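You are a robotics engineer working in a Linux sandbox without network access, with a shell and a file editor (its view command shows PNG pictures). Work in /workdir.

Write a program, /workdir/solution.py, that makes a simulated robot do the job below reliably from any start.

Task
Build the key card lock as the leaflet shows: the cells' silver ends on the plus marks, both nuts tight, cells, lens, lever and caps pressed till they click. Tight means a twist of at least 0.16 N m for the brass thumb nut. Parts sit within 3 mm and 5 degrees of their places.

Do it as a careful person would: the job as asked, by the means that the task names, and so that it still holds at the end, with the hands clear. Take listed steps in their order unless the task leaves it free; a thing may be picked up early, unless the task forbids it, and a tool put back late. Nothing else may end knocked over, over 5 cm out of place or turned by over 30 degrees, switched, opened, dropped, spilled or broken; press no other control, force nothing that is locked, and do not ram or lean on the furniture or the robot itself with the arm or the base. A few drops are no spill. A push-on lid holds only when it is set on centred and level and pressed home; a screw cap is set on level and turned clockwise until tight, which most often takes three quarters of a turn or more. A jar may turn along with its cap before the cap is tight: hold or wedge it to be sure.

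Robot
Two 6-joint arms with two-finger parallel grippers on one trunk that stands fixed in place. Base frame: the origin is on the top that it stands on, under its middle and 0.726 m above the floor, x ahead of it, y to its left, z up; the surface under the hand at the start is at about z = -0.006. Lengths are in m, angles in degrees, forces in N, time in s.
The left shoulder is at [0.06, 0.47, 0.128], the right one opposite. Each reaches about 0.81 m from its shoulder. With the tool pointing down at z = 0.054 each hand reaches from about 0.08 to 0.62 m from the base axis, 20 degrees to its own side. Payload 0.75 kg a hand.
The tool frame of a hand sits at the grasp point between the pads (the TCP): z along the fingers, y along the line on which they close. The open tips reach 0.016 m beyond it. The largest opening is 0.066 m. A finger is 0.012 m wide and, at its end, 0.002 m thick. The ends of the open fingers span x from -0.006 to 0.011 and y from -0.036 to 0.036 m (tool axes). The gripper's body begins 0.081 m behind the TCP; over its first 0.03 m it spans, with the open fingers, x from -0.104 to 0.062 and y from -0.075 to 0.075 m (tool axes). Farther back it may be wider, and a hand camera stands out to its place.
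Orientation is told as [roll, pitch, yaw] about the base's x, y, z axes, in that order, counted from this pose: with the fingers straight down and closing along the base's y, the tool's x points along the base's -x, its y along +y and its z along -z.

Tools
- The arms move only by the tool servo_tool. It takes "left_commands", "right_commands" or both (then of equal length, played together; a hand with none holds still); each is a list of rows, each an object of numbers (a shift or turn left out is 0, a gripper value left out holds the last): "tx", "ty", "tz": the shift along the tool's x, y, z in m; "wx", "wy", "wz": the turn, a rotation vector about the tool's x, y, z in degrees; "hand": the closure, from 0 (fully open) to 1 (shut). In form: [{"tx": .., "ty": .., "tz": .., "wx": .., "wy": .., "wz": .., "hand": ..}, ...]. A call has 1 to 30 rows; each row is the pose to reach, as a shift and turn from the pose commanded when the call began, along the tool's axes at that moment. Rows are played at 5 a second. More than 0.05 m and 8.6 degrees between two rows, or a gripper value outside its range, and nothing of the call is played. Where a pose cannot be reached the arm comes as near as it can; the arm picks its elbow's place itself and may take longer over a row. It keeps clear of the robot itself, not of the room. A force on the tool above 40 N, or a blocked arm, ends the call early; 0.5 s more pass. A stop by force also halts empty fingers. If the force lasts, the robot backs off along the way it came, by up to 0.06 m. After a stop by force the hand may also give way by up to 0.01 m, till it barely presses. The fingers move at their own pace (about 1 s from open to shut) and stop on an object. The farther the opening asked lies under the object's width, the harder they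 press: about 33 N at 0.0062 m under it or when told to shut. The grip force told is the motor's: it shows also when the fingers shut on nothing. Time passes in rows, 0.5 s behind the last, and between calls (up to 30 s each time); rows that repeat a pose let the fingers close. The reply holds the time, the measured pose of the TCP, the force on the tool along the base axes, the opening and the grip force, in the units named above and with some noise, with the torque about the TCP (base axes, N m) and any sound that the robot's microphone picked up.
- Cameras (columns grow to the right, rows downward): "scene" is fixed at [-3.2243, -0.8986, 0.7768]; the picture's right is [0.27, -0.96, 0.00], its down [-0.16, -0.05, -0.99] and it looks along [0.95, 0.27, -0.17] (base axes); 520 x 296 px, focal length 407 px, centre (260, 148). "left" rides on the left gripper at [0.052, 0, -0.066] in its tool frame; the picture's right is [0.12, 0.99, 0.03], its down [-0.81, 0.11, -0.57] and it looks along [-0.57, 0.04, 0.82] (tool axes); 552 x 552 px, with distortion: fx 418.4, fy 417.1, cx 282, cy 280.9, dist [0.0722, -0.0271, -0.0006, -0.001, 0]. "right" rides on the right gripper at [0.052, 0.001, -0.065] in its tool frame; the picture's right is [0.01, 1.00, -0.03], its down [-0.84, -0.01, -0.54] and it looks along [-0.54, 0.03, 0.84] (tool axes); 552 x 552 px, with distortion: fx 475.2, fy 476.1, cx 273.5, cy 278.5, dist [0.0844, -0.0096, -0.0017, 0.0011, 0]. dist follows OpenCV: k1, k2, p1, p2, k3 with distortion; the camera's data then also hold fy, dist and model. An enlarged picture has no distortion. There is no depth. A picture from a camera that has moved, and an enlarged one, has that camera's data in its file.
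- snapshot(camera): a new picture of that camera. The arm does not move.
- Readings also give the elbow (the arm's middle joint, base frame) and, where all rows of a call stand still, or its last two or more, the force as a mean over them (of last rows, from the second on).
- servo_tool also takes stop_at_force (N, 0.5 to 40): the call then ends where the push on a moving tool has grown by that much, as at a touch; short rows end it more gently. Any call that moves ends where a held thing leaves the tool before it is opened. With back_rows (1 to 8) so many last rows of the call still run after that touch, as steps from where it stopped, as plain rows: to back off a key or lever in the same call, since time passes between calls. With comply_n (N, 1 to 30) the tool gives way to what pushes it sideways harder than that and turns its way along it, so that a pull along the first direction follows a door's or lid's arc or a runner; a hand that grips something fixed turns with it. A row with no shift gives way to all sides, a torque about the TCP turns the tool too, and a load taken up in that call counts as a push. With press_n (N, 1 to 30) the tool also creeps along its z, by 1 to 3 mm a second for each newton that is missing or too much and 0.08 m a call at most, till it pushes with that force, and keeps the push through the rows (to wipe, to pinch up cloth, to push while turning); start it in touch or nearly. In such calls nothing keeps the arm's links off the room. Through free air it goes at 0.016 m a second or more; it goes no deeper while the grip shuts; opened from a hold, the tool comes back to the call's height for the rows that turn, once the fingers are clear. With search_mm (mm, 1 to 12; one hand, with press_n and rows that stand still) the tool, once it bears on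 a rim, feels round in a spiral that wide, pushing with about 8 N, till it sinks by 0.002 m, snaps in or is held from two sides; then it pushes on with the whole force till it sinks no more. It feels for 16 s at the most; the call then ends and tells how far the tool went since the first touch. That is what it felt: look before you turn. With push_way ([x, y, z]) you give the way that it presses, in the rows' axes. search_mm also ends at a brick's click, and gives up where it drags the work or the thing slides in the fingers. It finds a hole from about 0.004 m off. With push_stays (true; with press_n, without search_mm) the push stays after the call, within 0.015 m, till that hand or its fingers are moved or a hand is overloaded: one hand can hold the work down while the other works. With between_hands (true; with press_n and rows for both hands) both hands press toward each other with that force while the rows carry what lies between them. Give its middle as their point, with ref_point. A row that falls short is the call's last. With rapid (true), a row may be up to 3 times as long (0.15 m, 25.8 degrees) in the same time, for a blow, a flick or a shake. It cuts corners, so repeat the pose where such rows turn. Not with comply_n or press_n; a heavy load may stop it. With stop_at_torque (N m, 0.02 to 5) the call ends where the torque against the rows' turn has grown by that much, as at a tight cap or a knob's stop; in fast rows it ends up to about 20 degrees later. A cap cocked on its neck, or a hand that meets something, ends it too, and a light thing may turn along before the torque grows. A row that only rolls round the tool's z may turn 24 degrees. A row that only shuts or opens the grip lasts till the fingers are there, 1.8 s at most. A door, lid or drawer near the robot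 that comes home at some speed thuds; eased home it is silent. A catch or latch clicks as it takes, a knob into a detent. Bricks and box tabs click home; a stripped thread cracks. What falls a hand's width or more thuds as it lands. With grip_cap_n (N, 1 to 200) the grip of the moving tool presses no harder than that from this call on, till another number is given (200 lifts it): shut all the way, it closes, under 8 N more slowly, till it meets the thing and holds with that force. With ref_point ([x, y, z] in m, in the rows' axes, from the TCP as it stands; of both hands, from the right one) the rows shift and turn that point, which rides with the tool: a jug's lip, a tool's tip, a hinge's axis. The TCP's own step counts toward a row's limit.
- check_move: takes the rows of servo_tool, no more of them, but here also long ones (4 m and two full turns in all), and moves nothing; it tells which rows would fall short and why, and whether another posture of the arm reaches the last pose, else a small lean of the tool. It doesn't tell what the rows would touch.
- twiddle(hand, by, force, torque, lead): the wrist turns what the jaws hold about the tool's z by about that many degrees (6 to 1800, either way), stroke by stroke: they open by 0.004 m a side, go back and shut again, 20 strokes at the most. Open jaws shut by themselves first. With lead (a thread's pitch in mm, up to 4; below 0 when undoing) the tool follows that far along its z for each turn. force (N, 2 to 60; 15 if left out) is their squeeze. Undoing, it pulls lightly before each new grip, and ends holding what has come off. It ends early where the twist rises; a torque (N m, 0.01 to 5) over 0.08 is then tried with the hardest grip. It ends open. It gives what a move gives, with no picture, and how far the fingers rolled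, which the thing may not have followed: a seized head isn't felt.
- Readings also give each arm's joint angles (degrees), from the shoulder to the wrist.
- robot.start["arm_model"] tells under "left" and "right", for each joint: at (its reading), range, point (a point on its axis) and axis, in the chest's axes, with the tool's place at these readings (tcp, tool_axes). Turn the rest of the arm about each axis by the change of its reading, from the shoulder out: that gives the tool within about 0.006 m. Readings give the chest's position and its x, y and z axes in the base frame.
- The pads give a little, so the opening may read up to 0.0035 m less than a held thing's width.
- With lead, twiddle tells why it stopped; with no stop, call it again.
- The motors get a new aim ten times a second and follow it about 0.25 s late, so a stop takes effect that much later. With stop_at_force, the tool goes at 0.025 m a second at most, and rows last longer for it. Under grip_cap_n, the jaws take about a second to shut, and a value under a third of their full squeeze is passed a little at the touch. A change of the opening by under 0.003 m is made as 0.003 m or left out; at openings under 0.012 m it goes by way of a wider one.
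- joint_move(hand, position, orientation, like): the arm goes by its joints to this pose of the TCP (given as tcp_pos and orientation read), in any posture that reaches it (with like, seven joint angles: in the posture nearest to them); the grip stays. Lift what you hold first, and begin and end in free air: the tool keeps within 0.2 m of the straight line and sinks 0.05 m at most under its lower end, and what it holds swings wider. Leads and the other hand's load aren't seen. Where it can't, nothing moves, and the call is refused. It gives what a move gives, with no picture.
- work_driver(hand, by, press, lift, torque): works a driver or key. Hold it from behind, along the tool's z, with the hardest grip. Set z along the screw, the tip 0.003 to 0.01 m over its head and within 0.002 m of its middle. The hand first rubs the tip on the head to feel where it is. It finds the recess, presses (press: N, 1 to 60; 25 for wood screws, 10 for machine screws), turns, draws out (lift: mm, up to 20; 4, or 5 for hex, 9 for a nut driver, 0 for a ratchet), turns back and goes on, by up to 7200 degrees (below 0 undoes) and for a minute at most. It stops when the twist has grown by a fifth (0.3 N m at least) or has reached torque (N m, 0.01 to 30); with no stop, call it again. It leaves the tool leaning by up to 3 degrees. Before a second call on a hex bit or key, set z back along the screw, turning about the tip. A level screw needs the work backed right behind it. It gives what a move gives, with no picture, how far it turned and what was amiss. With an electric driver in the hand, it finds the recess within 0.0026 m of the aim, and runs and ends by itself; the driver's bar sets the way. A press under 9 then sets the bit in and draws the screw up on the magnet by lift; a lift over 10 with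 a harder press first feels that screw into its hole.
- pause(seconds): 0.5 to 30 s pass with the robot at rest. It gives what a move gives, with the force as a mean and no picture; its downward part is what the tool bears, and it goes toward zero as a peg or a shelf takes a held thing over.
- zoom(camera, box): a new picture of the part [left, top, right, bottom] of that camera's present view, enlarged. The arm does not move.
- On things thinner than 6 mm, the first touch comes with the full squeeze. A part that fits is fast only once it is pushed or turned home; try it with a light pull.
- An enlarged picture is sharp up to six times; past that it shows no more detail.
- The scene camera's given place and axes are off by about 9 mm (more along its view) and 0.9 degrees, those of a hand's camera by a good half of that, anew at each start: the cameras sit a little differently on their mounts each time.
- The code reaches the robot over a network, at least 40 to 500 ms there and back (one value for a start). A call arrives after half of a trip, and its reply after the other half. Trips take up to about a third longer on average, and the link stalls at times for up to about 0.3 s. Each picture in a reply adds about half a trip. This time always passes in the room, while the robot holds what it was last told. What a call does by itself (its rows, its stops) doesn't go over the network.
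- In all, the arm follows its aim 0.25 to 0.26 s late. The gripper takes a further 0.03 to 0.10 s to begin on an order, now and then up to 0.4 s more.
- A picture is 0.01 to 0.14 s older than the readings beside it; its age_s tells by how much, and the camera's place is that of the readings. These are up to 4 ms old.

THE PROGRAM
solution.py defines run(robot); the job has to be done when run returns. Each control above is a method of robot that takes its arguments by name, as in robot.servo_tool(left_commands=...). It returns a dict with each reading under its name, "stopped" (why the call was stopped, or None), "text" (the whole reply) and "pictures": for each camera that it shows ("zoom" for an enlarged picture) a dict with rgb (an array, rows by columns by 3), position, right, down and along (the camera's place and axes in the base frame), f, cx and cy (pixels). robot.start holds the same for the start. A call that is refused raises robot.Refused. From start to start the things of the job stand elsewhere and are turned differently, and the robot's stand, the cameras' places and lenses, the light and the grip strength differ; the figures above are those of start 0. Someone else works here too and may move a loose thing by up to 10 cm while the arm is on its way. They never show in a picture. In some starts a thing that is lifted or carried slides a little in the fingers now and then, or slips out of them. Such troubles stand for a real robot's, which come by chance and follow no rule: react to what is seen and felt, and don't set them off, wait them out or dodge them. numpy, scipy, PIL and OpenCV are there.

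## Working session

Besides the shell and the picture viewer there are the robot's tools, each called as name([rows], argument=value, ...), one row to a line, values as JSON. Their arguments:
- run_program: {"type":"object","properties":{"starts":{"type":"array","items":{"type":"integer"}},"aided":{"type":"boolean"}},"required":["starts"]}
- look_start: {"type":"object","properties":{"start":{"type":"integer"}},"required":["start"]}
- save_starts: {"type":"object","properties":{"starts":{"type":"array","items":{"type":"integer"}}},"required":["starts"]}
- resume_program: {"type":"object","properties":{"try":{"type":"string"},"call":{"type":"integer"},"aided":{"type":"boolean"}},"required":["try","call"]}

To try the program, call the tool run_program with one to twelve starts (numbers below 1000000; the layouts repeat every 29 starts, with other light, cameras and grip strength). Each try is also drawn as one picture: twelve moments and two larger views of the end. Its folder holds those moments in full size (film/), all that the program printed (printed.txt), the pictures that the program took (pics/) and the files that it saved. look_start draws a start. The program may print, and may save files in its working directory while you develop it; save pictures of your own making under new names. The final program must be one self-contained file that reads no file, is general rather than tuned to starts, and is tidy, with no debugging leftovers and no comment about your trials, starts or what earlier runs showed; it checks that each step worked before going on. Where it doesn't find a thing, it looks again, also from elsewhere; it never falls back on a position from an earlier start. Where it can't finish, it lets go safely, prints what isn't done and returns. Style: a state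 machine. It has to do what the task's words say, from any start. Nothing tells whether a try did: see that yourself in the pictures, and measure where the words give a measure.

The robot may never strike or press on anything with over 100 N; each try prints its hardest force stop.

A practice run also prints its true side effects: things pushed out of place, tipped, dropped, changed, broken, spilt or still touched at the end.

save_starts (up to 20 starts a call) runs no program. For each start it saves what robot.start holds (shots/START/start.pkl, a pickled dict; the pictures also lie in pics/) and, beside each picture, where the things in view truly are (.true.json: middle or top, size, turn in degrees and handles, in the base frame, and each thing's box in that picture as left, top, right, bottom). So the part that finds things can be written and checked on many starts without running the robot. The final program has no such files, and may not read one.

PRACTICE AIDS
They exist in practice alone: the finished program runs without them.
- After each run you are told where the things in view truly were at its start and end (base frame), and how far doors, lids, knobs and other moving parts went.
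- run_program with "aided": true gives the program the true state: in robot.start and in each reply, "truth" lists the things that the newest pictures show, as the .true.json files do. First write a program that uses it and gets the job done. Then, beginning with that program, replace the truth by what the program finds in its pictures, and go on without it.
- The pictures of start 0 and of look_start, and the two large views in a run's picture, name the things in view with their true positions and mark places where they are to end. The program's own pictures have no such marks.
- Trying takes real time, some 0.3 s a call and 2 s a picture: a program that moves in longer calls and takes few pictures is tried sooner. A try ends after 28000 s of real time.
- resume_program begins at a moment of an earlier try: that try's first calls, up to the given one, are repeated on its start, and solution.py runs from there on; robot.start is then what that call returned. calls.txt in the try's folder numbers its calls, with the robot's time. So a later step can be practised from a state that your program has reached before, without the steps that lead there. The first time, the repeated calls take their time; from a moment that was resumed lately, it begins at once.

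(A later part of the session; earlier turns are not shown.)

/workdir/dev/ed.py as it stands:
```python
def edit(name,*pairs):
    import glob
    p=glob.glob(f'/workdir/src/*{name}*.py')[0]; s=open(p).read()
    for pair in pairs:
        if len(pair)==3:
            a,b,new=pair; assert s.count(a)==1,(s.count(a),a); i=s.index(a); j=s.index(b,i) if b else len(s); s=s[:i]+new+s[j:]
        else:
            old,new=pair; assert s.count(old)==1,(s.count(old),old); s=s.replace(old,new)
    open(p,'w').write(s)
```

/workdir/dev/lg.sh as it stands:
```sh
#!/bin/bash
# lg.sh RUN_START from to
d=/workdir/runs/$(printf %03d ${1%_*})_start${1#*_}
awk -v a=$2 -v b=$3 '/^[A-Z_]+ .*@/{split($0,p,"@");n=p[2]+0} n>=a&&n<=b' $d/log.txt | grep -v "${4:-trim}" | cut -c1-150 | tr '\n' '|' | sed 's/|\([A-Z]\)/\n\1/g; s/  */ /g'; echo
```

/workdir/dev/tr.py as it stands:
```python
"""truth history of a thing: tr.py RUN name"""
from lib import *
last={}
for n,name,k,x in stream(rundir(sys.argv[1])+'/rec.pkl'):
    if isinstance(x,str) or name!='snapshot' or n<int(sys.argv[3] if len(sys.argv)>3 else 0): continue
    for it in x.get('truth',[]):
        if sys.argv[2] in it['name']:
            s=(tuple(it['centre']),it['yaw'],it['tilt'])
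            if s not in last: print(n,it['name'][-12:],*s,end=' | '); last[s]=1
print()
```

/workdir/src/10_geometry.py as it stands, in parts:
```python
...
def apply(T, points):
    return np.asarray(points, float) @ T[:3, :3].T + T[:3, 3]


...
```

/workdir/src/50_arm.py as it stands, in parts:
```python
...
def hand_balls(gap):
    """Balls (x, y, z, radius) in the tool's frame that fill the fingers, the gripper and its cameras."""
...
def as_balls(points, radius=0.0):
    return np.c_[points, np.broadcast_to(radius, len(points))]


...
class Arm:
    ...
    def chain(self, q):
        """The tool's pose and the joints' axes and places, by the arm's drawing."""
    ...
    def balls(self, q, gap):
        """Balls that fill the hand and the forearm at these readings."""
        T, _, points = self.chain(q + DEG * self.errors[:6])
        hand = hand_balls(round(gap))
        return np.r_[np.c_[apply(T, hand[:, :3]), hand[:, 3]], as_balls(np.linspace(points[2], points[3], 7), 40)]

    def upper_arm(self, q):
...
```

```bash
cd /workdir/dev; python - <<'E'
from ed import edit
edit('50_arm',('''        """Balls that fill the hand and the forearm at these readings."""
        T, _, points = self.chain(q + DEG * self.errors[:6])
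        hand = hand_balls(round(gap))
        return np.r_[np.c_[apply(T, hand[:, :3]), hand[:, 3]], as_balls(np.linspace(points[2], points[3], 7), 40)]
''','''        """Balls that fill the hand, the forearm and the upper arm's bend at these readings."""
        q = q + DEG * self.errors[:6]
        T, _, points = self.chain(q)
        hand = hand_balls(round(gap))
        bend = self.shoulder + rot(Z * q[0]) @ rot(Y * q[1]) @ (UPPER_ARM * Z)
        arm = as_balls([bend, *np.linspace(points[2], points[3], 7)], 40)
        return np.r_[as_balls(apply(T, hand[:, :3]), hand[:, 3]), arm]
'''))
E
./lg.sh 46_148 388 440 "trim\|route\|off" | cut -c1-1200; ./lg.sh 46_148 525 600 "trim\|route\|off" | cut -c1-700; ./lg.sh 46_148 715 800 "trim\|route\|off" | cut -c1-700
```

```text
PICK key cylinder @389 t=677| # 392| close 0.62 [-0.25 -0.39 -0.18 -0.02 0.09 0.19]| glided [-0.48 -0.38 -0.34]| landed [-0.48 -0.38 -0.34]| gripped 15.70 17.18 [-0.58 -0.25 -1.34 -0.13 -0.14 -0.03] [0.4 0.3 3.6]| # 396| held 0.62 15.70 [-0.74 -0.04 -1.06 0.02 -0.56 -0.17]
CARRY key cylinder @396 t=687| # 398| held 0.59 15.70 [8.44 0.11 -0.56 0.17 -21.88 0.06]| located 0.52 0.66 [0.06 0.14 -0.13] [0.02 -0.03 -0.06]
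LINE_UP key cylinder @398 t=692| # 400| held 0.66 15.70 [8.43 0.11 -0.5 0.1 -22.2 0.06]| located 0.53 0.74 [0.04 0.18 -0.18] [-0.01 0.01 -0.09]
PUSH key cylinder @403 t=701| push 2.00 [-0.08 -0.25 6.76] [-0.35 0.38 -0.26] [-0.3 -1. 1.1] 15.70| push 2.00 [-0.19 -0.78 1.36] [-0.22 0.28 -0.32] [0.4 0.5 2.8] 15.70| push 2.00 [-0.04 -0.81 1.27] [-0.19 -0.03 -0.06] [0. 2.7 15.5] 15.70| push 4.67 [-0.2 -0.67 1.14] [-0.06 -0.02 0.17] [-0.8 -1. 16.7] 15.70| push 8.22 [-0.22 -0.67 1.14] [-0.07 -0.13 -0.1 ] [-0.4 1.6 20. ] 15.70
CHECK key cylinder @410 t=713| # 413| # 415| located 0.62 0.78 [0.05 0.25 -0.18] [-0.04 0.05 0.13]| measured 0.26 [-0.37 -0.08 -0.09 -0.89 -0.01 0.5 ]| located 0.58 0.65 [0.04 0.16 0.16] [-0.06 0.05 0.09]| measured 0.18 [0.21 0.51 5.76 -0.8 0.53 -0.17]| sits key cylinder 0.26 [0.73 -0.39 5.46] [-0.8 0.53 -0.17] False
CHECK key cylinder @415 t=718| # 417| # 419| located 0.62 0.75 [-0.12 0.41 -0.38] [-0.03 0.05 0.08]| measured 0.30 [-0.12 0.16 -0.27 0.15 -0.1 -0.2 ]| located 0.58 0.61 [-0.1 0.21 -0.1 ] [0.01 0.09 -0.07]| measured 0.13 [-1.08 -0.5 -0. 0.86 -2.05 0.1 ]| sits key cylinder 0.30 [-0.08 0.11 -0.1 ] [0.15 -0.1 -0.2 ] False
CHOOSE key cylinder @419 t=724| plan key cylinder none
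HUNT key cylinder @419 t=724| # 421| # 423| # 425| place [245.37 -145.09 36.43] 1.02| place [225.37 -149.09 52.43] 0.85| place [253.37 -193.09 40.43] 0.68| place [329.37 -73.09 36.43] 0.62| place [301.37 -217.09 12.43] 0.60| place [245.37 -201.09 68.43] 0.53| hunted 0.62 22.45 [233.69 -158.95 34.35]| # 427| # 429| # 432| # 435| hunted 0.65 22.16 [232.96 -158.56 34.71]
CHOOSE key cylinder @435 t=767| plan key cylinder right cost 3 (2,1) gaps 31,24 from [ 233. -159.] to seat lean 12
INSPECT key cylinder @435 t=767| # 437| seen key cylinder 0.70 [-0.12 -0.09 -0.5 0.2 -0.08 -1.67]
PICK key cylinder @437 t=776| # 440| close 0.62 [0.11 0.23 -0.22 0.53 -0.17 -0.3 ]| glided [0.53 -0.76 -0.49]| landed [0.53 -0.76 -0.49]| gripped 15.70 17.18 [-0.54 0.21 -1.25 0.11 -0.16 -0.07] [1.5 0.7 4.9]| # 444| held 0.56 15.70 [-1.08 0.2 -0.84 0.43 -0.77 0.8 ]|
CHOOSE cover @526 t=904| plan nut right cost 5 (1,4) gaps 38,31 from [ 443. -390.] to seat lean 10
INSPECT nut @526 t=904| # 530| seen nut 0.63 [0.04 -0.51 0.18 0.17 -0.03 0. ]
PICK nut @530 t=910| # 533| close 0.62 [-0.93 -0.12 0.51 0.07 -0.05 0. ]| glided [-0.3 -0.67 0.71]| landed [-0.26 0.45 1.2 ]| gripped 23.40 24.06 [-0.21 0.29 1.04 -0.12 -0.21 0.17] [0.9 0.9 -0.7]| # 539| held 0.54 23.40 [-0.36 -0.08 1.57 -0.23 -0.79 0.15]
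CARRY nut @539 t=924| # 545| held 0.54 23.40 [-1.46 0.01 4.67 -0.24 4.72 0.14]| located 0.72 0.71 [-0.6 -0.58 -0.79] [0.05 0.02 0.02]
LINE_UP nut @545 t=953
SETBACK a pose is beyond the right arm's reach 
RECOVER nut @545 t=953| # 548| held 0.61 23.40 [-1.96 -0.08 5.65 -0.2 4.63 0.15]
CARRY nut @548 t=956| # 550| held 0.69 23.40 [-2.08 -0.11 5.92 -0.19 4.21 0.15]| located 0.77 0.78 [-0.48 -0.33 -0.53] [0.03 0.08 -0. ]
LINE_UP nut @550 t=958
SETBACK a pose is beyond the right arm's reach 
RECOVER nut @550 t=958| # 553| held 0.70 23.40 [-2.1 -0.09 6. -0.16 4.29 0.15]
CARRY nut @553 t=961| # 555| held 0.72 23.40 [-2.11 -0.1 6.03 -0.2 3.92 0.15]| located 0.74 0.70 [-0.59 -0.37 -0.51] [0. 0.11 -0. ]
LINE_UP nut @555 t=963
SETBACK a pose is beyond the right arm's reach 
RECOVER nut @555 t=963| # 558| held 0.73 23.40 [-2.13 -0.11 6.06 -0.22 4.01 0.15]
SET_DOWN nut @558 t=966| # 564| held 0.52 23.40 [-1.41 -0.17 5.62 -0.28 1.74 0.14]| down [-0.1 -1.52 0.93 0.39 0.16 -0.04] [-1.2 -0.2 4.3]
CHOOSE nut @569 t=1003| plan nut right cost 5 (1,4) gaps 38,31 from [ 443. -390.] to seat lean 10
INSPECT nut @569 t=1003| # 572| seen nut 0.61 [-0.17 -1.76 -0.18 -0.12 -0.08 -0. ]
PICK nut @572 t=1006| # 575| close 0.55 [-0.51 0.28 0.55 0.08 -0.09 0.01]| glided [-0.29 -0.13 0.25]| landed [-0.29 -0.13 0.25]| gripped 24.10 24.06 [0.39 0.18 -0.52 0.21 -0.1 0.24] [2.1 -0.2 5.3]| # 579| held 0.54 24.10 [0.45 0. 0.23 0.11 -0.6 0.22]
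CARRY nut @579 t=1016| # 585| held 0.60 24.10 [-0.52 0.03 0.86 0.06 1.78 0.21]| located 0.72 0.71 [-0.51 -0.39 -0.58] [0.05 0.07 0.01]
LINE_UP nut @585 t=1044| # 587| held 0.58 24.10 [-0.67 0.01 1.18 0.04 2.16 0.21]| located 0.64 0.75 [-0.57 -0.64 -0.61] [0.13 0.05 0.01]
PUSH nut @589 t=1049| push 2.00 [0.27 0.88 13.52] [0.66 -0.24 0.19] [-0.2 -5. -0.6] 24.10| push 2.00 [0.67 1.38 8.37] [0.26 -0.15 -0.1 ] [0.1 1.9 11.5] 24.10| push 2.00 [0.77 1.25 8.39] [0.59 -0.19 -0. ] [1.4 7.6 4.1] 24.10| push 4.67 [0.58 1.27 8.3 ] [0.7 -0.12 0.12] [0.1 -0.4 4.5] 24.10
TIGHTEN nut @595 t=1058| # 600| located 0.61 0.74 [-0.34 -0.85 1.21] [0.14 0.03 -0.16]| glided [-0.12 0.07 -0.04]| landed [-0.12 0.07 -0.04]| stroke False 161.59 [0.32 0.19 6.35] [-0.04, 0.18, 0.06] [0.5 -1.9 1.8] 23.80 31.70| stroke False 161.57 [-0.29 1.05 3.62] [-0.13, -0.04, 0.03] [0.6 1.6 3.7] 24.10 32.50| glided [-0.36 0.62 -0.22]| landed [0.04 -0.37 0.32]| stroke False 161.59 [0.8 -0.34 5.08] [0.06, 0.02, 0.04] [1.6 -0.2 0.1] 23.40 30.60| stroke False 161.59 [0.49 -0.01 3.05] [-0.02, -0.15, 0.01] [-0.4 -2. 1.3] 23.40 31.40| glided [-0.23 -0.1 0.15]| landed [-0.23 -0.1 0.15]| stroke False 161.27 [1.09 -0.51 3.82] [0.11, 0.03, 0.06] [2. -7.1 -5. ] 23.40 31.10| stroke False 161.57 [-0.19
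CHECK nut @719 t=1351| # 722| # 724| located 0.68 0.86 [-0.16 -0.35 -1.27] [-0.08 0.3 0.06]| measured 0.61 [1.08 -0.69 6.57 0.14 0.24 -0. ]| located 0.70 0.91 [0.13 -0.6 0.15] [0.12 -0.02 -0. ]| measured 0.62 [-0.59 -0.23 0.53 -0.12 -0.43 0. ]| sits nut 0.62 [-0.58 0.37 0.48] [0.14 0.24 -0. ] True
CHOOSE nut @724 t=1358| plan lever right cost 93 (26,6) gaps 27,27 from [ 545. -296.] to [ 70. -238.] lean 32
INSPECT lever @724 t=1358| # 727| seen lever 0.61 [1.22 -0.81 0.12 0.23 0.05 0.19]
PICK lever @727 t=1369| # 730| close 0.71 [-0.05 -0.03 0.2 -0.02 0. 0.12]| glided [0.82 0.18 5.36]| landed [0.83 0.12 5.36]
SETBACK the fingers do not get down beside the lever 
RECOVER lever @732 t=1376
CHOOSE lever @733 t=1377| plan lever right cost 91 (24,6) gaps 27,27 from [ 544. -296.] to [ 70. -238.] lean 32
INSPECT lever @733 t=1377| # 737| seen lever 0.66 [-0.02 -1.04 0.69 0.21 0.16 0.96]
PICK lever @737 t=1389| # 740| close 0.69 [0.12 -1.66 -0.05 0.07 -0.11 -0.22]| glided [2.13 1.32 4.94]| landed [0.84 0.38 4.01]
SETBACK the fingers do not get down beside the lever 
RECOVER lever @745 t=1402
CHOOSE lever @746 t=1404| plan lever right cost 97 (33,3) gaps 27,27 from [ 541. -295.] to [ 70. -238.] lean 21
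INSPECT lever @746 t=1404| # 750| seen lever 0.66 [0.61 1.47 -1.81 -0.48 0.01 0.02]
PICK lever @750 t=1415| # 753| close 0.77 [0.19 0.22 0.06 0.09 0.03 0.02]| glided [-0.03 0.83 0.65]| landed [-0.03 0.83 0.65]| gripped 12.60 12.94 [0.19 0.43 0.14 0.07 -0.04 0.08] [0.2 0. 2.6]| # 757| held 0.75 12.60 [0.26 -0.03 0.43 0.05 -0.7 0.62]
SET_DOWN lever @757 t=1423| # 761| held 0.64 12.60 [-0.74 -0.03 1.55 0.02 -5.26 0.32]| down [1.03 1.14 -2.05 -0.16 -0.09 -0.11] [0. -3. 15.3]
CHOOSE lever @766 t=1446| plan lever right cost 43 (10,11) gaps 42,42 from [ 70. -238.] to [ 71. -220.] lean 37
INSPECT lever @766 t=1446| # 769| seen lever 0.70 [0.58 -0.71 -1.02 -0.1 -0.02 -0.07]
PICK lever @769 t=1451| # 772| close 0.71 [0.18 0.12 -0.1 0.16 0.07 0.06]| glided [0.23 -1.33 0.31]| landed [0.23 -1.33 0.31]| gripped 27.30 28.10 [-1.29 -0.03 -0.43 0.08 -0.03 0.13] [0.9 -0.6 2.9]| # 776| held 0.78 27.30 [-1.86 0.12 -0.16 0.63 0.41 0.34]
SET_DOWN lever @776 t=1459| # 780| held 0.67 27.30 [-2.02 -0.02 -0. -0.03 0.45 -0.01]| down [0.16 -2.76 -0.28 0.49 0.05 -1.03] [-1.8 0.9 3.2]
CHOOSE lever @785 t=1483| plan lever right cost 0 (0,0) gaps 42,35 from [ 70. -220.] to seat lean 0
INSPECT lever @785 t=1483| # 789| seen lever 0.49 [-3.86 -3.05 -3.92 0.91 0.09 0.82]
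PICK lever @789 t=1488| # 792| close 0.47 [0.38 -0.03 0.58 0.62 -0. 0.24]| glided [0.03 -1.68 0.05]| landed [0.03 -1.68 0.05]| gripped 27.30 28.10 [-1.82 -0.12 -0.38 -0.07 -0.04 -0.08] [0.6 -1. 7.7]| # 796| held 0.53 27.30 [-1.5 0.2 -1.82 0.43 0.57 0.12]
CARRY lever @796 t=1498| # 798| held 0.55 27.30 [-1.21 -0.01 -2.26 0.06 0.42 0.04]| located 0.53 0.84 [-1.01 -0.81 -0.45] [1.01 0.27 0. ]
LINE_UP lever @798 t=1502| # 800| held 0.57 27.30 [-1.34 -0.19 -2.07 -0.28 0.55 -0.03]| located 0.47 0.00 [-1.02 -0.9 -0.65] [1.01 0.26 0. ]|
```

```bash
cd /workdir/dev; cat > t_tmp.py <<'E'
import glob,re,collections,numpy as np
S=collections.defaultdict(list)
for f in sorted(glob.glob('/workdir/runs/0[34][0-9]_*/log.txt')):
    if int(f.split('/')[3][:3])<33: continue
    ms=[]
    for l in open(f):
        if l.startswith('CHECK'): ms=[]; at=l.split('@')[1].split()[0]
        if l.startswith('  measured'): ms.append(float(l.split()[1]))
        m=re.match(r'  sits ([a-z ]+) (\d\.\d+)',l)
        if m: S[m[1]].append((float(m[2]),min(ms),f.split('/')[3][1:].replace('start','')+'@'+at))
for k,v in S.items():
    v.sort(); print(k,len(v),'median',v[len(v)//2][0],v[:6])
E
python t_tmp.py; python tr.py 46_148 "key cylinder" 385 | head -30
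```

```text
cell 173 median 0.73 [(0.56, 0.49, '43_139@184'), (0.56, 0.52, '35_125@205'), (0.57, 0.54, '43_139@239'), (0.59, 0.54, '46_141@165'), (0.6, 0.57, '39_136@185'), (0.61, 0.56, '43_139@122')]
hub 43 median 0.74 [(0.63, 0.62, '35_120@397'), (0.67, 0.65, '34_120@240'), (0.67, 0.66, '43_138@496'), (0.69, 0.67, '46_143@247'), (0.7, 0.7, '34_109@240'), (0.7, 0.7, '35_117@244')]
motor 42 median 0.65 [(0.49, 0.47, '46_143@272'), (0.56, 0.49, '39_129@283'), (0.57, 0.56, '35_120@441'), (0.58, 0.5, '34_120@284'), (0.59, 0.53, '43_138@633'), (0.6, 0.52, '33_109@273')]
board 42 median 0.66 [(0.57, 0.51, '46_142@324'), (0.57, 0.55, '33_113@301'), (0.58, 0.42, '39_129@308'), (0.58, 0.46, '35_128@305'), (0.59, 0.43, '46_143@301'), (0.59, 0.44, '46_148@309')]
spring ring 42 median 0.77 [(0.67, 0.63, '46_143@333'), (0.71, 0.7, '39_132@312'), (0.74, 0.65, '39_131@326'), (0.74, 0.67, '46_146@322'), (0.74, 0.68, '33_109@350'), (0.74, 0.69, '39_134@361')]
coil 40 median 0.74 [(0.62, 0.56, '46_148@380'), (0.63, 0.6, '46_143@363'), (0.66, 0.64, '35_128@365'), (0.66, 0.66, '33_116@366'), (0.67, 0.65, '43_139@442'), (0.67, 0.66, '43_137@597')]
key cylinder 44 median 0.69 [(0.2, 0.15, '39_129@393'), (0.26, 0.18, '46_148@410'), (0.28, 0.13, '39_129@398'), (0.3, 0.13, '46_148@415'), (0.6, 0.54, '35_120@602'), (0.63, 0.55, '43_139@537')]
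spindle 38 median 0.68 [(0.57, 0.49, '46_145@474'), (0.59, 0.51, '35_125@406'), (0.6, 0.55, '46_146@400'), (0.62, 0.57, '34_123@437'), (0.62, 0.59, '39_129@498'), (0.63, 0.59, '33_113@419')]
cover 38 median 0.84 [(0.73, 0.64, '39_134@481'), (0.74, 0.66, '46_143@458'), (0.77, 0.68, '46_141@512'), (0.77, 0.72, '34_118@450'), (0.78, 0.58, '46_148@515'), (0.78, 0.72, '46_142@469')]
nut 72 median 0.61 [(0.54, 0.5, '46_144@623'), (0.54, 0.52, '46_148@641'), (0.54, 0.53, '46_143@554'), (0.55, 0.52, '39_133@516'), (0.55, 0.52, '46_143@535'), (0.55, 0.53, '46_141@602')]
lever 42 median 0.62 [(0.39, 0.32, '35_127@728'), (0.52, 0.37, '35_125@721'), (0.55, 0.5, '38_125@5'), (0.55, 0.52, '46_145@745'), (0.56, 0.5, '34_121@681'), (0.56, 0.53, '34_123@706')]
keyhole cap 33 median 0.67 [(0.54, 0.49, '39_129@791'), (0.54, 0.52, '46_143@721'), (0.56, 0.54, '46_145@774'), (0.57, 0.55, '35_125@754'), (0.59, 0.58, '35_120@911'), (0.61, 0.61, '33_113@715')]
lens 35 median 0.65 [(0.58, 0.52, '39_129@828'), (0.6, 0.54, '35_128@849'), (0.6, 0.56, '35_125@927'), (0.61, 0.54, '33_116@788'), (0.61, 0.61, '35_120@944'), (0.62, 0.43, '33_110@733')]
lever cap 33 median 0.63 [(0.49, 0.47, '39_129@860'), (0.54, 0.5, '33_110@766'), (0.56, 0.44, '33_116@816'), (0.58, 0.53, '39_134@766'), (0.59, 0.51, '46_146@752'), (0.59, 0.58, '33_113@782')]
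385 key cylinder (0.287, -0.413, 0.009) 18.0 0 | 396 key cylinder (0.287, -0.413, 0.058) 18.0 1 | 398 key cylinder (0.236, -0.131, 0.08) 100.0 1 | 400 key cylinder (0.234, -0.151, 0.057) 101.0 22 | 413 key cylinder (0.233, -0.152, 0.045) 101.0 22 | 444 key cylinder (0.234, -0.152, 0.093) 101.0 23 | 446 key cylinder (0.234, -0.13, 0.083) 102.0 1 | 448 key cylinder (0.234, -0.155, 0.056) 101.0 1 | 458 key cylinder (0.233, -0.154, 0.042) 99.0 0 | 
```

```bash
cd /workdir/dev; cat t_held.py show.py; python show.py 46_148 396 398 400 z=3 c=3 crop=275,330,90; grep -n -B1 -A12 "def key_shape\|def cylinder_shape" ../src/45_parts.py
```

```text
from lib import *
import lib,harness
lib.note=lambda *a: print(*a)
for x in sys.argv[1:]:
    a,n=x.split(':'); n=int(n); job=jobat(a,n-1)
    for m,arm,v in views(a,job,lambda m:m==n):
        t=time.time(); job.watch_load(v); print(x,job.move.thing.kind.name,time.time()-t,job.askew()); break
"""show.py run_start n n n ... [z=zoom] [c=cols] [crop=u,v,r] [raw=1]; n may be run_start:n"""
from lib import *
opt=dict(a.split('=') for a in sys.argv[1:] if '=' in a); ims=[]; cache={}
for a in [a for a in sys.argv[1:] if '=' not in a]:
    if '_' in a:
        r,s=a.split('_'); d=f'/workdir/runs/{int(r):03d}_start{s}'
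        R={n:list(x['pictures'].values())[0]['rgb'] for n,name,k,x in stream(d+'/rec.pkl') if name=='snapshot'}; TR=list(stream(d+'/tracks.pkl')); continue
    n=min(R,key=lambda m:abs(m-int(a)-.1)); z=float(opt.get('z',1)); im=cv2.imdecode(R[n],1)[...,::-1]; im=(255*(im/255)**float(opt.get('g',.8))).astype(np.uint8)
    im=cv2.resize(im,None,fx=z,fy=z,interpolation=cv2.INTER_AREA if z<1 else cv2.INTER_CUBIC); T=[t for t in TR if t[0]==n]
    T=[max((t for t in T if t[1]==f),key=lambda t:t[2]) for f in dict.fromkeys(t[1] for t in T)]
    for t,col in zip([] if 'raw' in opt else T,[(0,255,0),(255,0,255),(0,255,255),(255,255,0)]):
        for u,w in (t[3].astype(float)+.5)*z: im[int(w),int(u)]=col
    if 'crop' in opt: u,w,r=map(float,opt['crop'].split(',')); im=cv2.getRectSubPix(im,(int(2*r*z),)*2,(round((552-u)*z)+.5,round((552-w)*z)+.5))
    im=np.ascontiguousarray(im[::-1,::-1]); cv2.putText(im,f'{s}:{n} '+' '.join('%.2f'%t[2] for t in T),(3,14),0,.5,(0,255,255),1); ims.append(im)
sheet(ims,min(len(ims),int(opt.get('c',3))))
```

View /workdir/view/a.png

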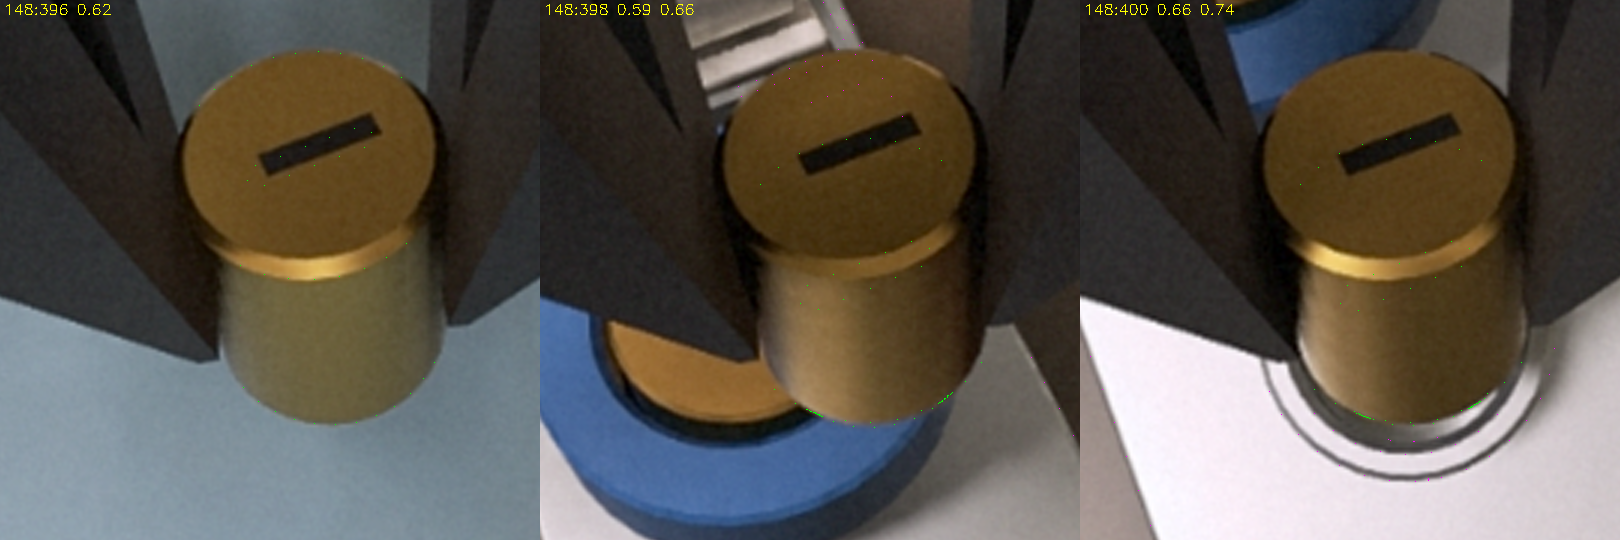

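```bash
cd /workdir; cat src/30_view.py; cat src/20_shape.py | sed -n 1,100p
```

```text
# ---------------------------------------------------------------- pictures

@dataclass
class Fit:
    """A shape's pose in the camera's frame, how sharply the picture fixes it, and the share of edges found."""
    T: np.ndarray
    information: np.ndarray
    score: float
    count: int


class View:
    """One picture of a hand camera, and the fitting of shapes to its edges."""

    DIRECTIONS = 8

    def __init__(self, picture):
        self.rgb = np.asarray(picture["rgb"], np.uint8)
        self.height, self.width = self.rgb.shape[:2]
        self.focal = np.array([picture["f"], picture.get("fy", picture["f"])])
        self.centre = np.array([picture["cx"], picture["cy"]]) - 0.5
        self.dist = np.array(picture.get("dist", np.zeros(5)), float)
        self.blocked = np.zeros((self.height, self.width), np.uint8)
        self.log = cv2.GaussianBlur(np.log(self.rgb.astype(np.float32) + 25), (0, 0), 0.8)
        gx, gy = (cv2.Scharr(self.log, cv2.CV_32F, *order, scale=1 / 32) for order in ((1, 0), (0, 1)))
        self.tensor = np.dstack([np.einsum("ijk,ijk->ij", a, b) for a, b in ((gx, gx), (gx, gy), (gy, gy))])
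        self.faint = max(0.012, 2.0 * float(np.sqrt(np.median(self.tensor[::4, ::4, ::2].sum(2)))))
        self._responses = {}

    def project(self, points):
        x, y = (points[..., k] / np.maximum(points[..., 2], 1.0) for k in (0, 1))
        k1, k2, p1, p2, _ = self.dist
        r2 = np.minimum(x * x + y * y, 1.5)
        gain = 1 + r2 * (k1 + k2 * r2)
        return np.stack([x * gain + 2 * p1 * x * y + p2 * (r2 + 2 * x * x),
                         y * gain + 2 * p2 * x * y + p1 * (r2 + 2 * y * y)], -1) * self.focal + self.centre

    def rays(self, pixels):
        pixels = np.asarray(pixels, float)
        rays = np.concatenate([(pixels - self.centre) / self.focal, np.ones(pixels.shape[:-1] + (1,))], -1)
        for _ in range(4):
            rays[..., :2] += (pixels - self.project(rays)) / self.focal
        return rays

    def shows(self, points, margin=4):
        """Which points, given in the camera's frame, are in the picture and not behind a finger."""
        u, v = np.moveaxis(self.project(points), -1, 0)
        inside = ((points[..., 2] > 20) & (u > margin) & (v > margin)
                  & (u < self.width - 1 - margin) & (v < self.height - 1 - margin))
        inside[inside] = self.blocked[v[inside].astype(int), u[inside].astype(int)] == 0
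        return inside

    def edges(self, shape, T, screens=()):
        """The indices and places of the shape's visible edge points; screens are (shape, pose) pairs in the way."""
        eye = inv(T)[:3, 3]
        points = shape.outline(eye)
        index = np.flatnonzero(self.shows(apply(T, points)))
        index = index[~shape.hides(points[index], eye)]
        for screen, at in screens:
            back = inv(at)
            index = index[~screen.hides(apply(back @ T, points[index]), back[:3, 3], grow=1.0)]
        return index, points[index]

    def normals(self, T, points, tangents):
        pixels = self.project(apply(T, points))
        along = unit(self.project(apply(T, points + 0.1 * tangents)) - pixels)
        return pixels, np.c_[-along[:, 1], along[:, 0]]

    def peaks(self, pixels, normals, reach):
        """Offsets and strengths of the edges that cross each normal within reach pixels."""
        offsets = np.arange(-reach - 1, reach + 1.1, 0.5 if reach < 6 else 1.0, dtype=np.float32)
        at = (pixels[:, None] + normals[:, None] * offsets[:, None]).astype(np.float32)
        xx, xy, yy = np.moveaxis(cv2.remap(self.tensor, at, None, cv2.INTER_CUBIC), -1, 0)
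        nx, ny = normals[:, :1].astype(np.float32), normals[:, 1:].astype(np.float32)
        across = np.maximum(xx * nx * nx + 2 * xy * nx * ny + yy * ny * ny, 1e-12)
        aligned = np.clip(across / np.maximum(xx + yy, 1e-12), 0, 1)[:, 1:-1]
        g = np.sqrt(across)
        before, here, after = g[:, :-2], g[:, 1:-1], g[:, 2:]
        free = cv2.remap(self.blocked, at, None, cv2.INTER_NEAREST)[:, 1:-1] == 0
        peak = (here > before) & (here >= after) & (here > 0.6 * self.faint) & free
        strength = peak * aligned ** 4 * here ** 2 / (here ** 2 + (1.5 * self.faint) ** 2)
        fine = 0.5 * (before - after) / np.minimum(before - 2 * here + after, -1e-9) * peak
        where = offsets[1:-1] + fine * (offsets[1] - offsets[0])
        best = np.argsort(-strength, 1)[:, :4]
        return np.take_along_axis(where, best, 1), np.take_along_axis(strength, best, 1)

    def jacobian(self, T, points, normals):
        """How a shift and turn of the shape in its own frame moves each edge along its normal."""
        p = apply(T, points)
        n = normals * self.focal / p[:, 2:]
        pull = np.c_[n, -np.sum(n * p[:, :2], 1) / p[:, 2]] @ T[:3, :3]
        return np.c_[pull, np.cross(points, pull)]

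    def fit(self, shape, T, sigma, reach=10, screens=(), prior=None):
        """Refines the pose T. It is held to the prior pose with deviations sigma in the shape's own frame."""
        prior = T if prior is None else prior
        stiffness = np.diag(sigma ** -2.0) if sigma.ndim == 1 else np.linalg.inv(sigma)
        for radius in [r for r in (24, 16, 10, 6) if r <= reach] + [4, 3]:
            if radius > 3:
                index, points = self.edges(shape, T, screens)
            if len(index) < 12:
                return Fit(T, np.zeros((6, 6)), 0.0, 0)
            pixels, normals = self.normals(T, points, shape.tangents[index])
            where, strength = self.peaks(pixels, normals, radius)
            J = self.jacobian(T, points, normals)
            off, move = twist_of(inv(prior) @ T), np.zeros(6)
            for width in np.geomspace(radius / 2, max(radius / 6, 0.7), 5):
                vote = strength * np.exp(-0.5 * ((where - (J @ move)[:, None]) / width) ** 2)
                total = vote.sum(1)
                target = (vote * where).sum(1) / (total + 1e-9)
                weight = total / (total + 0.3) / (1 + width) ** 2
                information = (J.T * weight) @ J
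                move = np.linalg.solve(information + stiffness, J.T @ (weight * target) - stiffness @ off)
            T = T @ step(move)
        found = (strength * np.exp(-0.5 * (where - (J @ move)[:, None]) ** 2)).max(1)
        shown, expected = (np.linalg.det((normals.T * w) @ normals + 3 * np.mean(w) * np.eye(2)) for w in (found, 1))
        return Fit(T, information, float(np.sqrt(max(shown, 0) / expected)), len(index))

    def responses(self, cell):
        """Per edge direction, a coarse map of where such edges are, less what is common round about."""
        if cell not in self._responses:
            xx, xy, yy = np.moveaxis(cv2.resize(self.tensor, None, fx=0.5, fy=0.5, interpolation=cv2.INTER_AREA), -1, 0)
            free = self.blocked[:2 * len(xx):2, :2 * xx.shape[1]:2] == 0
            maps = []
            for a in np.arange(self.DIRECTIONS) * np.pi / self.DIRECTIONS:
                c, s = float(np.cos(a)), float(np.sin(a))
                across = xx * (c * c) + xy * (2 * c * s) + yy * (s * s)
                aligned = np.square(np.square(across / (xx + yy + 1e-12)))
                response = free * np.square(aligned) * across / (across + (2 * self.faint) ** 2)
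                k = cell // 2
                response = cv2.GaussianBlur(cv2.dilate(response, np.ones((k, k)))[k // 2::k, k // 2::k], (0, 0), 0.6)
                maps.append(response - 0.7 * cv2.blur(response, (9, 9)))
            self._responses[cell] = np.array(maps)
        return self._responses[cell]

    def matches(self, shape, poses, span, cell, screens=(), most=160):
        """Per pose, a map of how well the shape matches when it is slid over the picture by up to span cells."""
        maps = np.pad(self.responses(cell), ((0, 0), (span, span + 1), (span, span + 1)))
        windows = np.lib.stride_tricks.sliding_window_view(maps, (2 * span + 1,) * 2, (1, 2))
        for T in poses:
            index, points = self.edges(shape, T, screens)
            if len(index) < 12:
                yield 0 * windows[0, 0, 0]
                continue
            some = np.linspace(0, len(index) - 1, min(most, len(index))).astype(int)
            pixels, normals = self.normals(T, points[some], shape.tangents[index[some]])
            direction = np.round(np.arctan2(normals[:, 1], normals[:, 0]) / np.pi * self.DIRECTIONS).astype(int)
            u, v = ((pixels + 0.5) // cell).astype(int).T
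            yield windows[direction % self.DIRECTIONS, v, u].mean(0) * len(index) ** 0.25

    def search(self, shape, poses, reach, cell=4, keep=3, screens=(), most=160):
        """Slides the shape over the picture from each pose; returns the best (score, pose, pixel shift) triples."""
        span, found = int(reach / cell) + 1, []
        for T, score in zip(poses, self.matches(shape, poses, span, cell, screens, most)):
            rows, columns = np.nonzero((score == cv2.dilate(score, np.ones((3, 3)))) & (score != 0))
            for k in np.argsort(-score[rows, columns])[:keep]:
                found.append((float(score[rows[k], columns[k]]), T, cell * (np.array([columns[k], rows[k]]) - span)))
        return sorted(found, key=first, reverse=True)[:keep]

    def corners(self, free, blur):
        """A map, as coarse as the mask free, of where edges of all directions lie within blur of its cells."""
        energy = self.tensor[..., :1] + self.tensor[..., 2:]
        sharp = cv2.resize(self.tensor * energy / (energy ** 2 + (3 * self.faint) ** 4), free.shape[::-1],
                           interpolation=cv2.INTER_AREA) * free[..., None]
        xx, xy, yy = np.moveaxis(cv2.GaussianBlur(sharp, (0, 0), blur), -1, 0)
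        return blur * (xx + yy - np.hypot(xx - yy, 2 * xy))

    def slid(self, T, offset, anchor=(0, 0, 0), normal=Z):
        """The pose T moved in its own plane, so that the anchor point moves by offset pixels."""
        point, normal = apply(T, anchor), T[:3, :3] @ normal
        ray = self.rays(self.project(point) + offset)
        return shift(*(ray * (point @ normal) / (ray @ normal) - point)) @ T

    def swung(self, T, offset):
        """The pose T as it would be with the camera turned so that the picture moves by offset pixels."""
        return turn(np.array([-offset[1], offset[0], 0]) / self.focal[0] / 1.1) @ T

    # From here on, poses and points are given in the base frame.

    def local(self, screens):
        return [(shape, inv(self.camera) @ T) for shape, T in screens]

    def sees(self, points, screens=(), grow=0.0):
        seen = self.shows(apply(inv(self.camera), points))
        for shape, T in screens:
            back = inv(T)
            seen[seen] = ~shape.hides(apply(back, points[seen]), apply(back, self.camera[:3, 3]), grow)
        return seen

    def pixels(self, points):
        return self.project(apply(inv(self.camera), points))

    def sample(self, image, points):
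        """The values at the points of an image that covers the picture."""
        size = np.array(image.shape[1::-1])
        u, v = np.clip((self.pixels(points) + 0.5) * size / (self.width, self.height), 0, size - 1).astype(int).T
        return image[v, u]

    def colours(self, points):
        """Red over green, blue over green and brightness at the points, as logarithms."""
        r, g, b = self.sample(self.log, points).T
        return np.c_[r - g, b - g, (r + g + b) / 3]

    def agreement(self, shape, T):
        """The share of the shape's edges that the picture shows at about this pose."""
        T = inv(self.camera) @ T
        index, points = self.edges(shape, T)
        if len(index) < 12:
            return 0.0
        where, strength = self.peaks(*self.normals(T, points, shape.tangents[index]), 3)
        return float((strength * np.exp(-0.2 * where ** 2)).max(1).mean())

    def find(self, shape, poses, reach, sigma, screens=(), cell=4, keep=3):
        """Scores and poses, best first, of a shape that lies within reach pixels of one of the poses, at their height."""
        screens, found = self.local(screens), [(0.0, poses[0])]
        for _, T, offset in self.search(shape, inv(self.camera) @ np.array(poses), reach, cell, keep, screens, 45 * cell):
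            T = self.slid(T, offset, normal=(self.camera @ T)[2, :3])
            there = self.camera @ T
            fit = self.fit(shape, T, leeway(there, level(there), sigma), 16 if cell > 4 else 2200 / T[2, 3], screens)
            found.append((fit.score, self.camera @ fit.T))
        return sorted(found, key=first, reverse=True)[:keep]

    def track(self, shape, T, frame, sigma, screens=(), reach=0):
        """Refines a pose whose deviations are known in a frame, also trying places within reach pixels."""
        covariance, screens, prior = leeway(T, frame, sigma), self.local(screens), inv(self.camera) @ T
        starts = [prior]
        if reach:
            depth = apply(prior, shape.middle)[2]
            starts += [shift(*offset / self.focal * depth) @ prior
                       for _, _, offset in self.search(shape, [prior], reach, 4, 2, screens)]
        fit = max((self.fit(shape, start, covariance, 10, screens, prior) for start in starts), key=rating)
        T = self.camera @ fit.T
        return fit.score, T @ turn(Z * (self.slot_angle(T, shape.slot) or 0)) if shape.slot else T

    def slot_angle(self, T, height):
        """The angle from the y axis of the pose T to a dark slot at this height, or None if none is plain to see."""
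        face = lattice(height * Z, (6, 6, 0), 0.125)
        bright = self.colours(apply(T, face))[:, 2].reshape(97, 97)
        depth = cv2.morphologyEx(bright, cv2.MORPH_BLACKHAT, np.ones((25, 25))).ravel() * (norm(face[:, :2], axis=1) < 6)
        dark = face[depth >= 0.5 * depth.max()]
        if len(dark) < 100 or not self.sees(apply(T, dark)).all():
            return None
        (narrow, long), axes = np.linalg.eigh(np.cov(dark[:, :2].T))
        return wrap(np.arctan2(axes[1, 0], axes[0, 0]), np.pi) if narrow < 0.5 and 3.5 < long < 8 else None


# ---------------------------------------------------------------- shapes

ALONG_X = pose(rot(Y * np.pi / 2))
ALONG_Y = pose(rot(-X * np.pi / 2))


class Shape:
    """A thing's edges, the boxes and tubes that hide them, and the height of a dark slot across its axis, if any."""

    def __init__(self, pitch=1.5, slot=0.0):
        self.pitch, self.slot = pitch, slot
        self.points = np.zeros((0, 3))
        self.tangents = np.zeros((0, 3))
        self.radii = np.zeros(0)
        self.boxes = []
        self.tubes = []

    def _add(self, points, tangents, radius=0.0):
        self.points = np.vstack([self.points, points])
        self.tangents = np.vstack([self.tangents, np.broadcast_to(tangents, points.shape)])
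        self.radii = np.r_[self.radii, np.broadcast_to(radius, len(points))]
        return self

    def line(self, a, b, radius=0.0):
        """A straight edge; with a radius, one outline of the cylinder round it."""
        a, b = np.array(a, float), np.array(b, float)
        count = max(1, int(norm(b - a) / self.pitch + 0.37))
        return self._add(a + np.outer((np.arange(count) + 0.5) / count, b - a), unit(b - a), radius)

    def rect(self, x0, x1, y0, y1, z):
        corners = [(x0, y0, z), (x1, y0, z), (x1, y1, z), (x0, y1, z)]
        for k in range(4):
            self.line(corners[k - 1], corners[k])
        return self

    def circle(self, radius, z, at=np.eye(4), gap=0.0):
        count = max(8, int(2 * np.pi * radius / self.pitch))
        a = (np.pi - gap) * (2 * (np.arange(count) + 0.5) / count - 1)
        points = np.c_[radius * np.cos(a), radius * np.sin(a), np.full(count, z)]
        return self._add(apply(at, points), np.c_[-np.sin(a), np.cos(a), 0 * a] @ at[:3, :3].T)

    def box(self, x0, x1, y0, y1, z0, z1, edges="tsb"):
        """A solid box with its top, side and bottom edges."""
        self.boxes.append((np.eye(4), np.array([x0, y0, z0]), np.array([x1, y1, z1])))
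        if "t" in edges:
            self.rect(x0, x1, y0, y1, z1)
        if "b" in edges:
            self.rect(x0, x1, y0, y1, z0)
        if "s" in edges:
            for x, y in itertools.product((x0, x1), (y0, y1)):
                self.line((x, y, z0), (x, y, z1))
        return self

    def tube(self, radius, z0, z1, bore=0.0, at=np.eye(4), edges="tsb", gap=0.0):
        """A solid or bored cylinder with its top, side and bottom edges."""
        self.tubes.append((inv(at), radius, bore, z0, z1))
        if "t" in edges:
            self.circle(radius, z1, at, gap)
        if "b" in edges:
            self.circle(radius, z0, at, gap)
        if "s" in edges:
            for side in (-1, 1):
                self.line(apply(at, (0, 0, z0)), apply(at, (0, 0, z1)), side * radius)
        return self

    def join(self, other, T=np.eye(4), edges=True):
        back = inv(T)
        self.boxes += [(frame @ back, *rest) for frame, *rest in other.boxes]
        self.tubes += [(frame @ back, *rest) for frame, *rest in other.tubes]
        if edges:
            self._add(apply(T, other.points), other.tangents @ T[:3, :3].T, other.radii)
        return self

    def scaled(self, k):
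        other = Shape(self.pitch, self.slot * k)._add(self.points * k, self.tangents, self.radii * k)
        other.boxes, other.tubes = ([(pose(frame[:3, :3], frame[:3, 3] * k), *(size * k for size in sizes))
                                     for frame, *sizes in solids] for solids in (self.boxes, self.tubes))
        return other

    def outline(self, eye):
        """The edge points as they lie when seen from the eye."""
        toward = eye - self.points
        toward -= self.tangents * np.sum(toward * self.tangents, 1, keepdims=True)
        cos = np.minimum(np.abs(self.radii) / np.maximum(norm(toward, axis=1), 1e-6), 1)
        toward = unit(toward)
        return (self.points + toward * (np.abs(self.radii) * cos)[:, None]
                + np.cross(self.tangents, toward) * (self.radii * np.sqrt(1 - cos ** 2))[:, None])

    def hides(self, points, eye, grow=-0.15):
        """Which points have one of the solids between them and the eye."""
        hidden = np.zeros(len(points), bool)
        for frame, low, high in self.boxes:
            p = apply(frame, points)
            d = apply(frame, eye) - p + 1e-9
            a, b = (low - grow - p) / d, (high + grow - p) / d
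            hidden |= np.maximum(np.minimum(a, b).max(1), 0) < np.minimum(np.maximum(a, b).min(1), 1)
        for frame, radius, bore, z0, z1 in self.tubes:
            p = apply(frame, points)
            d = apply(frame, eye) - p + 1e-9
            a, b = (z0 - grow - p[:, 2]) / d[:, 2], (z1 + grow - p[:, 2]) / d[:, 2]
```

```bash
cd /workdir/dev; python tr.py 46_141 "keyhole cap" 760; ./lg.sh 46_141 765 790 "trim\|route\|off" | cut -c1-500;  python tr.py 46_144 "spring ring" 285; ./lg.sh 46_144 285 320 "trim\|route\|off" | cut -c1-500; cat t_scan.py; grep -h "  held" ../runs/03[3-9]*/log.txt ../runs/04*/log.txt | awk '{print $2}' | sort -n | awk '{a[NR]=$1} END{print NR, a[int(NR*.01)], a[int(NR*.03)], a[int(NR*.1)], a[int(NR*.5)]}'
```

```text
765 keyhole cap (0.105, 0.097, 0.004) 159.0 0 | 777 keyhole cap (0.106, 0.098, 0.054) 159.0 0 | 780 keyhole cap (0.224, -0.19, 0.094) -51.0 0 | 782 keyhole cap (0.223, -0.205, 0.074) -52.0 15 | 785 keyhole cap (0.224, -0.206, 0.105) -52.0 15 | 787 keyhole cap (0.223, -0.198, 0.092) -53.0 0 | 790 keyhole cap (0.106, 0.099, 0.045) 158.0 14 | 798 keyhole cap (0.106, 0.097, 0.004) 157.0 0 | 805 keyhole cap (0.106, 0.096, 0.052) 157.0 0 | 808 keyhole cap (0.229, -0.231, 0.093) 141.0 0 | 810 keyhole cap (0.222, -0.206, 0.07) 141.0 0 | 823 keyhole cap (0.222, -0.205, 0.062) 141.0 0 | 
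CHOOSE lever @767 t=1659| plan keyhole cap right cost 2 (0,1) gaps 37,30 from [107. 100.] to seat lean 0
INSPECT keyhole cap @767 t=1659| # 770| seen keyhole cap 0.74 [-2.19 -4.15 -1.73 0.08 -0.15 0. ]
PICK keyhole cap @770 t=1670| # 773| close 0.60 [-0.17 -0.32 -0.13 -0.02 -0.04 -0. ]| glided [0.95 -0.15 0.53]| landed [0.95 -0.15 0.53]| gripped 22.00 23.00 [1. -0.6 -1.49 -0.12 0.22 -0.06] [-0.1 -0.1 4.7]| # 777| held 0.55 22.00 [0.66 -0.02 -0.73 -0.18 0.31 -0.06]
CARRY keyhole cap @777 t=1682| # 780| held 0.57 22.00 [0.53 -0.03 -0.53 -0.09 0.29 -0.06]| located 0.66 0.71 [-0.52 -0.5 0.07] [-0.05 -0.25 0.21]
LINE_UP keyhole cap @780 t=1692| # 782| held 0.52 22.00 [3.33 0.02 -1.26 0.18 -14.26 -0.04]
SETBACK the keyhole cap has turned in the fingers 
RECOVER keyhole cap @782 t=1695| # 785| held 0.59 22.00 [3.4 0.03 -1.46 0.33 -13.76 -0.02]
CARRY keyhole cap @785 t=1699| # 787| held 0.50 22.00 [3.52 0.03 -1.58 0.43 -13.99 -0.01]| located 0.63 0.73 [-0. -0.43 -0.47] [-0.19 -0.6 0.44]
LINE_UP keyhole cap @787 t=1702
SET_DOWN keyhole cap @787 t=1702| # 790| held 0.48 22.00 [3.35 0.08 -1.41 0.59 -13.9 0.01]| down [-1.23 0.53 -0.02 0.04 0.04 -0.21] [1.1 -0.4 8.5]|
288 spring ring (0.149, 0.107, 0.045) 116.0 0 | 290 spring ring (0.222, -0.042, 0.073) -4.0 1 | 292 spring ring (0.226, -0.018, 0.048) -4.0 3 | 305 spring ring (0.227, -0.017, 0.05) -7.0 15 | 308 spring ring (0.226, -0.016, 0.082) -7.0 15 | 310 spring ring (0.223, -0.041, 0.081) -7.0 0 | 312 spring ring (0.227, -0.016, 0.048) -7.0 1 | 330 spring ring (0.227, -0.017, 0.033) -9.0 0 | 
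CARRY spring ring @288 t=534| # 290| held 0.55 36.80 [-0.19 -0.11 -0.13 -0.02 2.15 -0.19]| located 0.65 0.79 [-0.72 -0.09 -1.14] [-0.03 0.19 -0.04]
LINE_UP spring ring @290 t=539| # 292| held 0.60 36.80 [-0.21 -0.09 -0.04 0.08 2.15 -0.2 ]| located 0.57 0.76 [-1.06 -0.19 -1.41] [0.04 0.44 -0.1 ]
PUSH spring ring @295 t=548| push 2.00 [-0.15 -0.77 13.29] [-0.01 -0.17 0.13] [-0.8 1.8 4.2] 36.80| push 2.00 [-0.39 -1.86 11.6 ] [-0.48 -0.1 -0.06] [-0.8 -1.8 9.2] 36.80| push 2.00 [-0.42 -1.45 10.14] [-0.42 -0.13 -0.18] [0.2 -0.1 7.3] 36.70| push 2.00 [-0.62 -1.15 9.39] [-0.44 -0.14 -0.18] [0.4 -0.1 10.1] 36.70| push 4.67 [-0.23 -0.28 7.37] [-0.22 -0.15 0.03] [1.8 -3.7 4.2] 36.70| push 2.00 [-0.2 -0.36 7.16] [-0.37 -0.21 0.03] [-0.3 0.8 15.7] 36.70| push 4.67 [-0.14 -0.43 7.09] [-0.13 -0.15 -0
LINE_UP spring ring @303 t=564| # 305| held 0.62 36.70 [-2.83 -0.3 0.86 -1.14 18.25 -0.15]
SETBACK the spring ring has turned in the fingers 
RECOVER spring ring @305 t=565| # 308| held 0.59 36.70 [-2.76 -0.31 0.79 -1.32 18.14 -0.12]
CARRY spring ring @308 t=569| # 310| held 0.64 36.70 [-2.84 -0.36 0.96 -1.44 17.98 -0.1 ]| located 0.76 0.92 [-1.09 -0.42 -1.6 ] [0.03 0.49 -0.11]
LINE_UP spring ring @310 t=571| # 312| held 0.65 36.70 [-2.85 -0.34 0.93 -1.4 17.97 -0.1 ]| located 0.60 0.78 [-0.92 -0.28 -1.3 ] [0.03 0.49 -0.11]
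PUSH spring ring @318 t=586| push 2.00 [0.54 -0.8 12.46] [-0.4 -0.12 0.16] [-1.9 4.4 5.9] 36.70| push 2.00 [0.46 -1.02 12.03] [-0.53 -0.11 0.11] [-0.3 1.3 8.8] 36.70| push 4.67 [-0.19 1.53 5.87] [0.48 -0.05 -0.11] [2.4 -6.7 1.6] 36.50| push 2.00 [-0.04 0.77 2.13] [0.08 -0.16 -0.12] [0.2 0.4 5. ] 36.50| push 2.00 [-0.02 0.72 1.74] [0.11 -0.15 -0.12] [0.1 1.8 6.3] 36.50| push 4.67 [0.48 -0.31 1.13] [-0.31 -0.25 -0.05] [-1.3 1.3 12.5] 36.50| push 8.22 [-0.01 0.96 0.73] [-0.04 -0.01 -0.09] [-0.7 1.9
from lib import *
N={'orange lock cell':'cell','lever hub':'hub','lock motor':'motor','circuit board':'board','spring ring':'spring ring','reader coil':'coil','key cylinder':'key cylinder','wooden spindle holder':'holder','brass thumb nut':'nut','door lever':'lever','keyhole cap':'keyhole cap','reader lens':'lens','lever cap':'lever cap','lock cover':'cover','square spindle':'spindle'}
cv2.setNumThreads(1)
for d in sys.argv[1:]:
    if not os.path.exists(d+'/log.pkl'): continue
    log,A,cal,view=loadrun(d); t0=time.process_time(); sc=Scene(cal.lock,cal.scale,[0]*4)
    V=[view(e) for e in log if e['tag']=='survey']; Lf=[view(e) for e in log if e['tag']=='leaflet']; Ov=[view(e) for e in log if e['tag']=='over']
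    ok=sc.find_leaflet(Lf+Ov+V),any(sc.find_cover(v,cal.lock@shift(y=140),130) for v in Ov+Lf)
    sc.find_cartons(V); t1=time.process_time()
    for v in V: sc.scan(v)
    TT={(t['name'],*t['centre']):t for e in log for t in e['truth']}; left=list(sc.things); msg=[]
    for t in TT.values():
        c=np.array(t['centre'])*1e3
        if 'carton' in t['name']:
            S,T=min(sc.cartons,key=lambda x:norm(x[1][:2,3]-c[:2])); msg.append(f"carton {norm(T[:2,3]-c[:2]):.0f} {(np.sort(2*S.bounds[1][:2])-np.array(t['size'][:2])*1e3).round()}")
        if 'leaflet' in t['name']: S,T=sc.fixtures[1]; msg.append(f'leaf {apply(inv(T),c).round()}')
        if t['name'] not in N: continue
        m=[x for x in left if norm(apply(x.T,np.mean(x.kind.shape.bounds,0))-c)<16 and x.kind.name==N[t['name']]]
        if m: left.remove(m[0])
        else: msg.append(f"MISS {t['name']} {c}")
    pickle.dump((sc,A),open(f'/tmp/scene{d.split("start")[1]}.pkl','wb'))
    print(d[-7:],ok,len(sc.cartons),'%.0f+%.0fs'%(t1-t0,time.process_time()-t1),*msg,'| extra',[(x.kind.name,round(float(x.guesses[x.kind][0]),2),x.place[:2].round().tolist()) for x in left],flush=True)
2371 0.42 0.47 0.53 0.65
```

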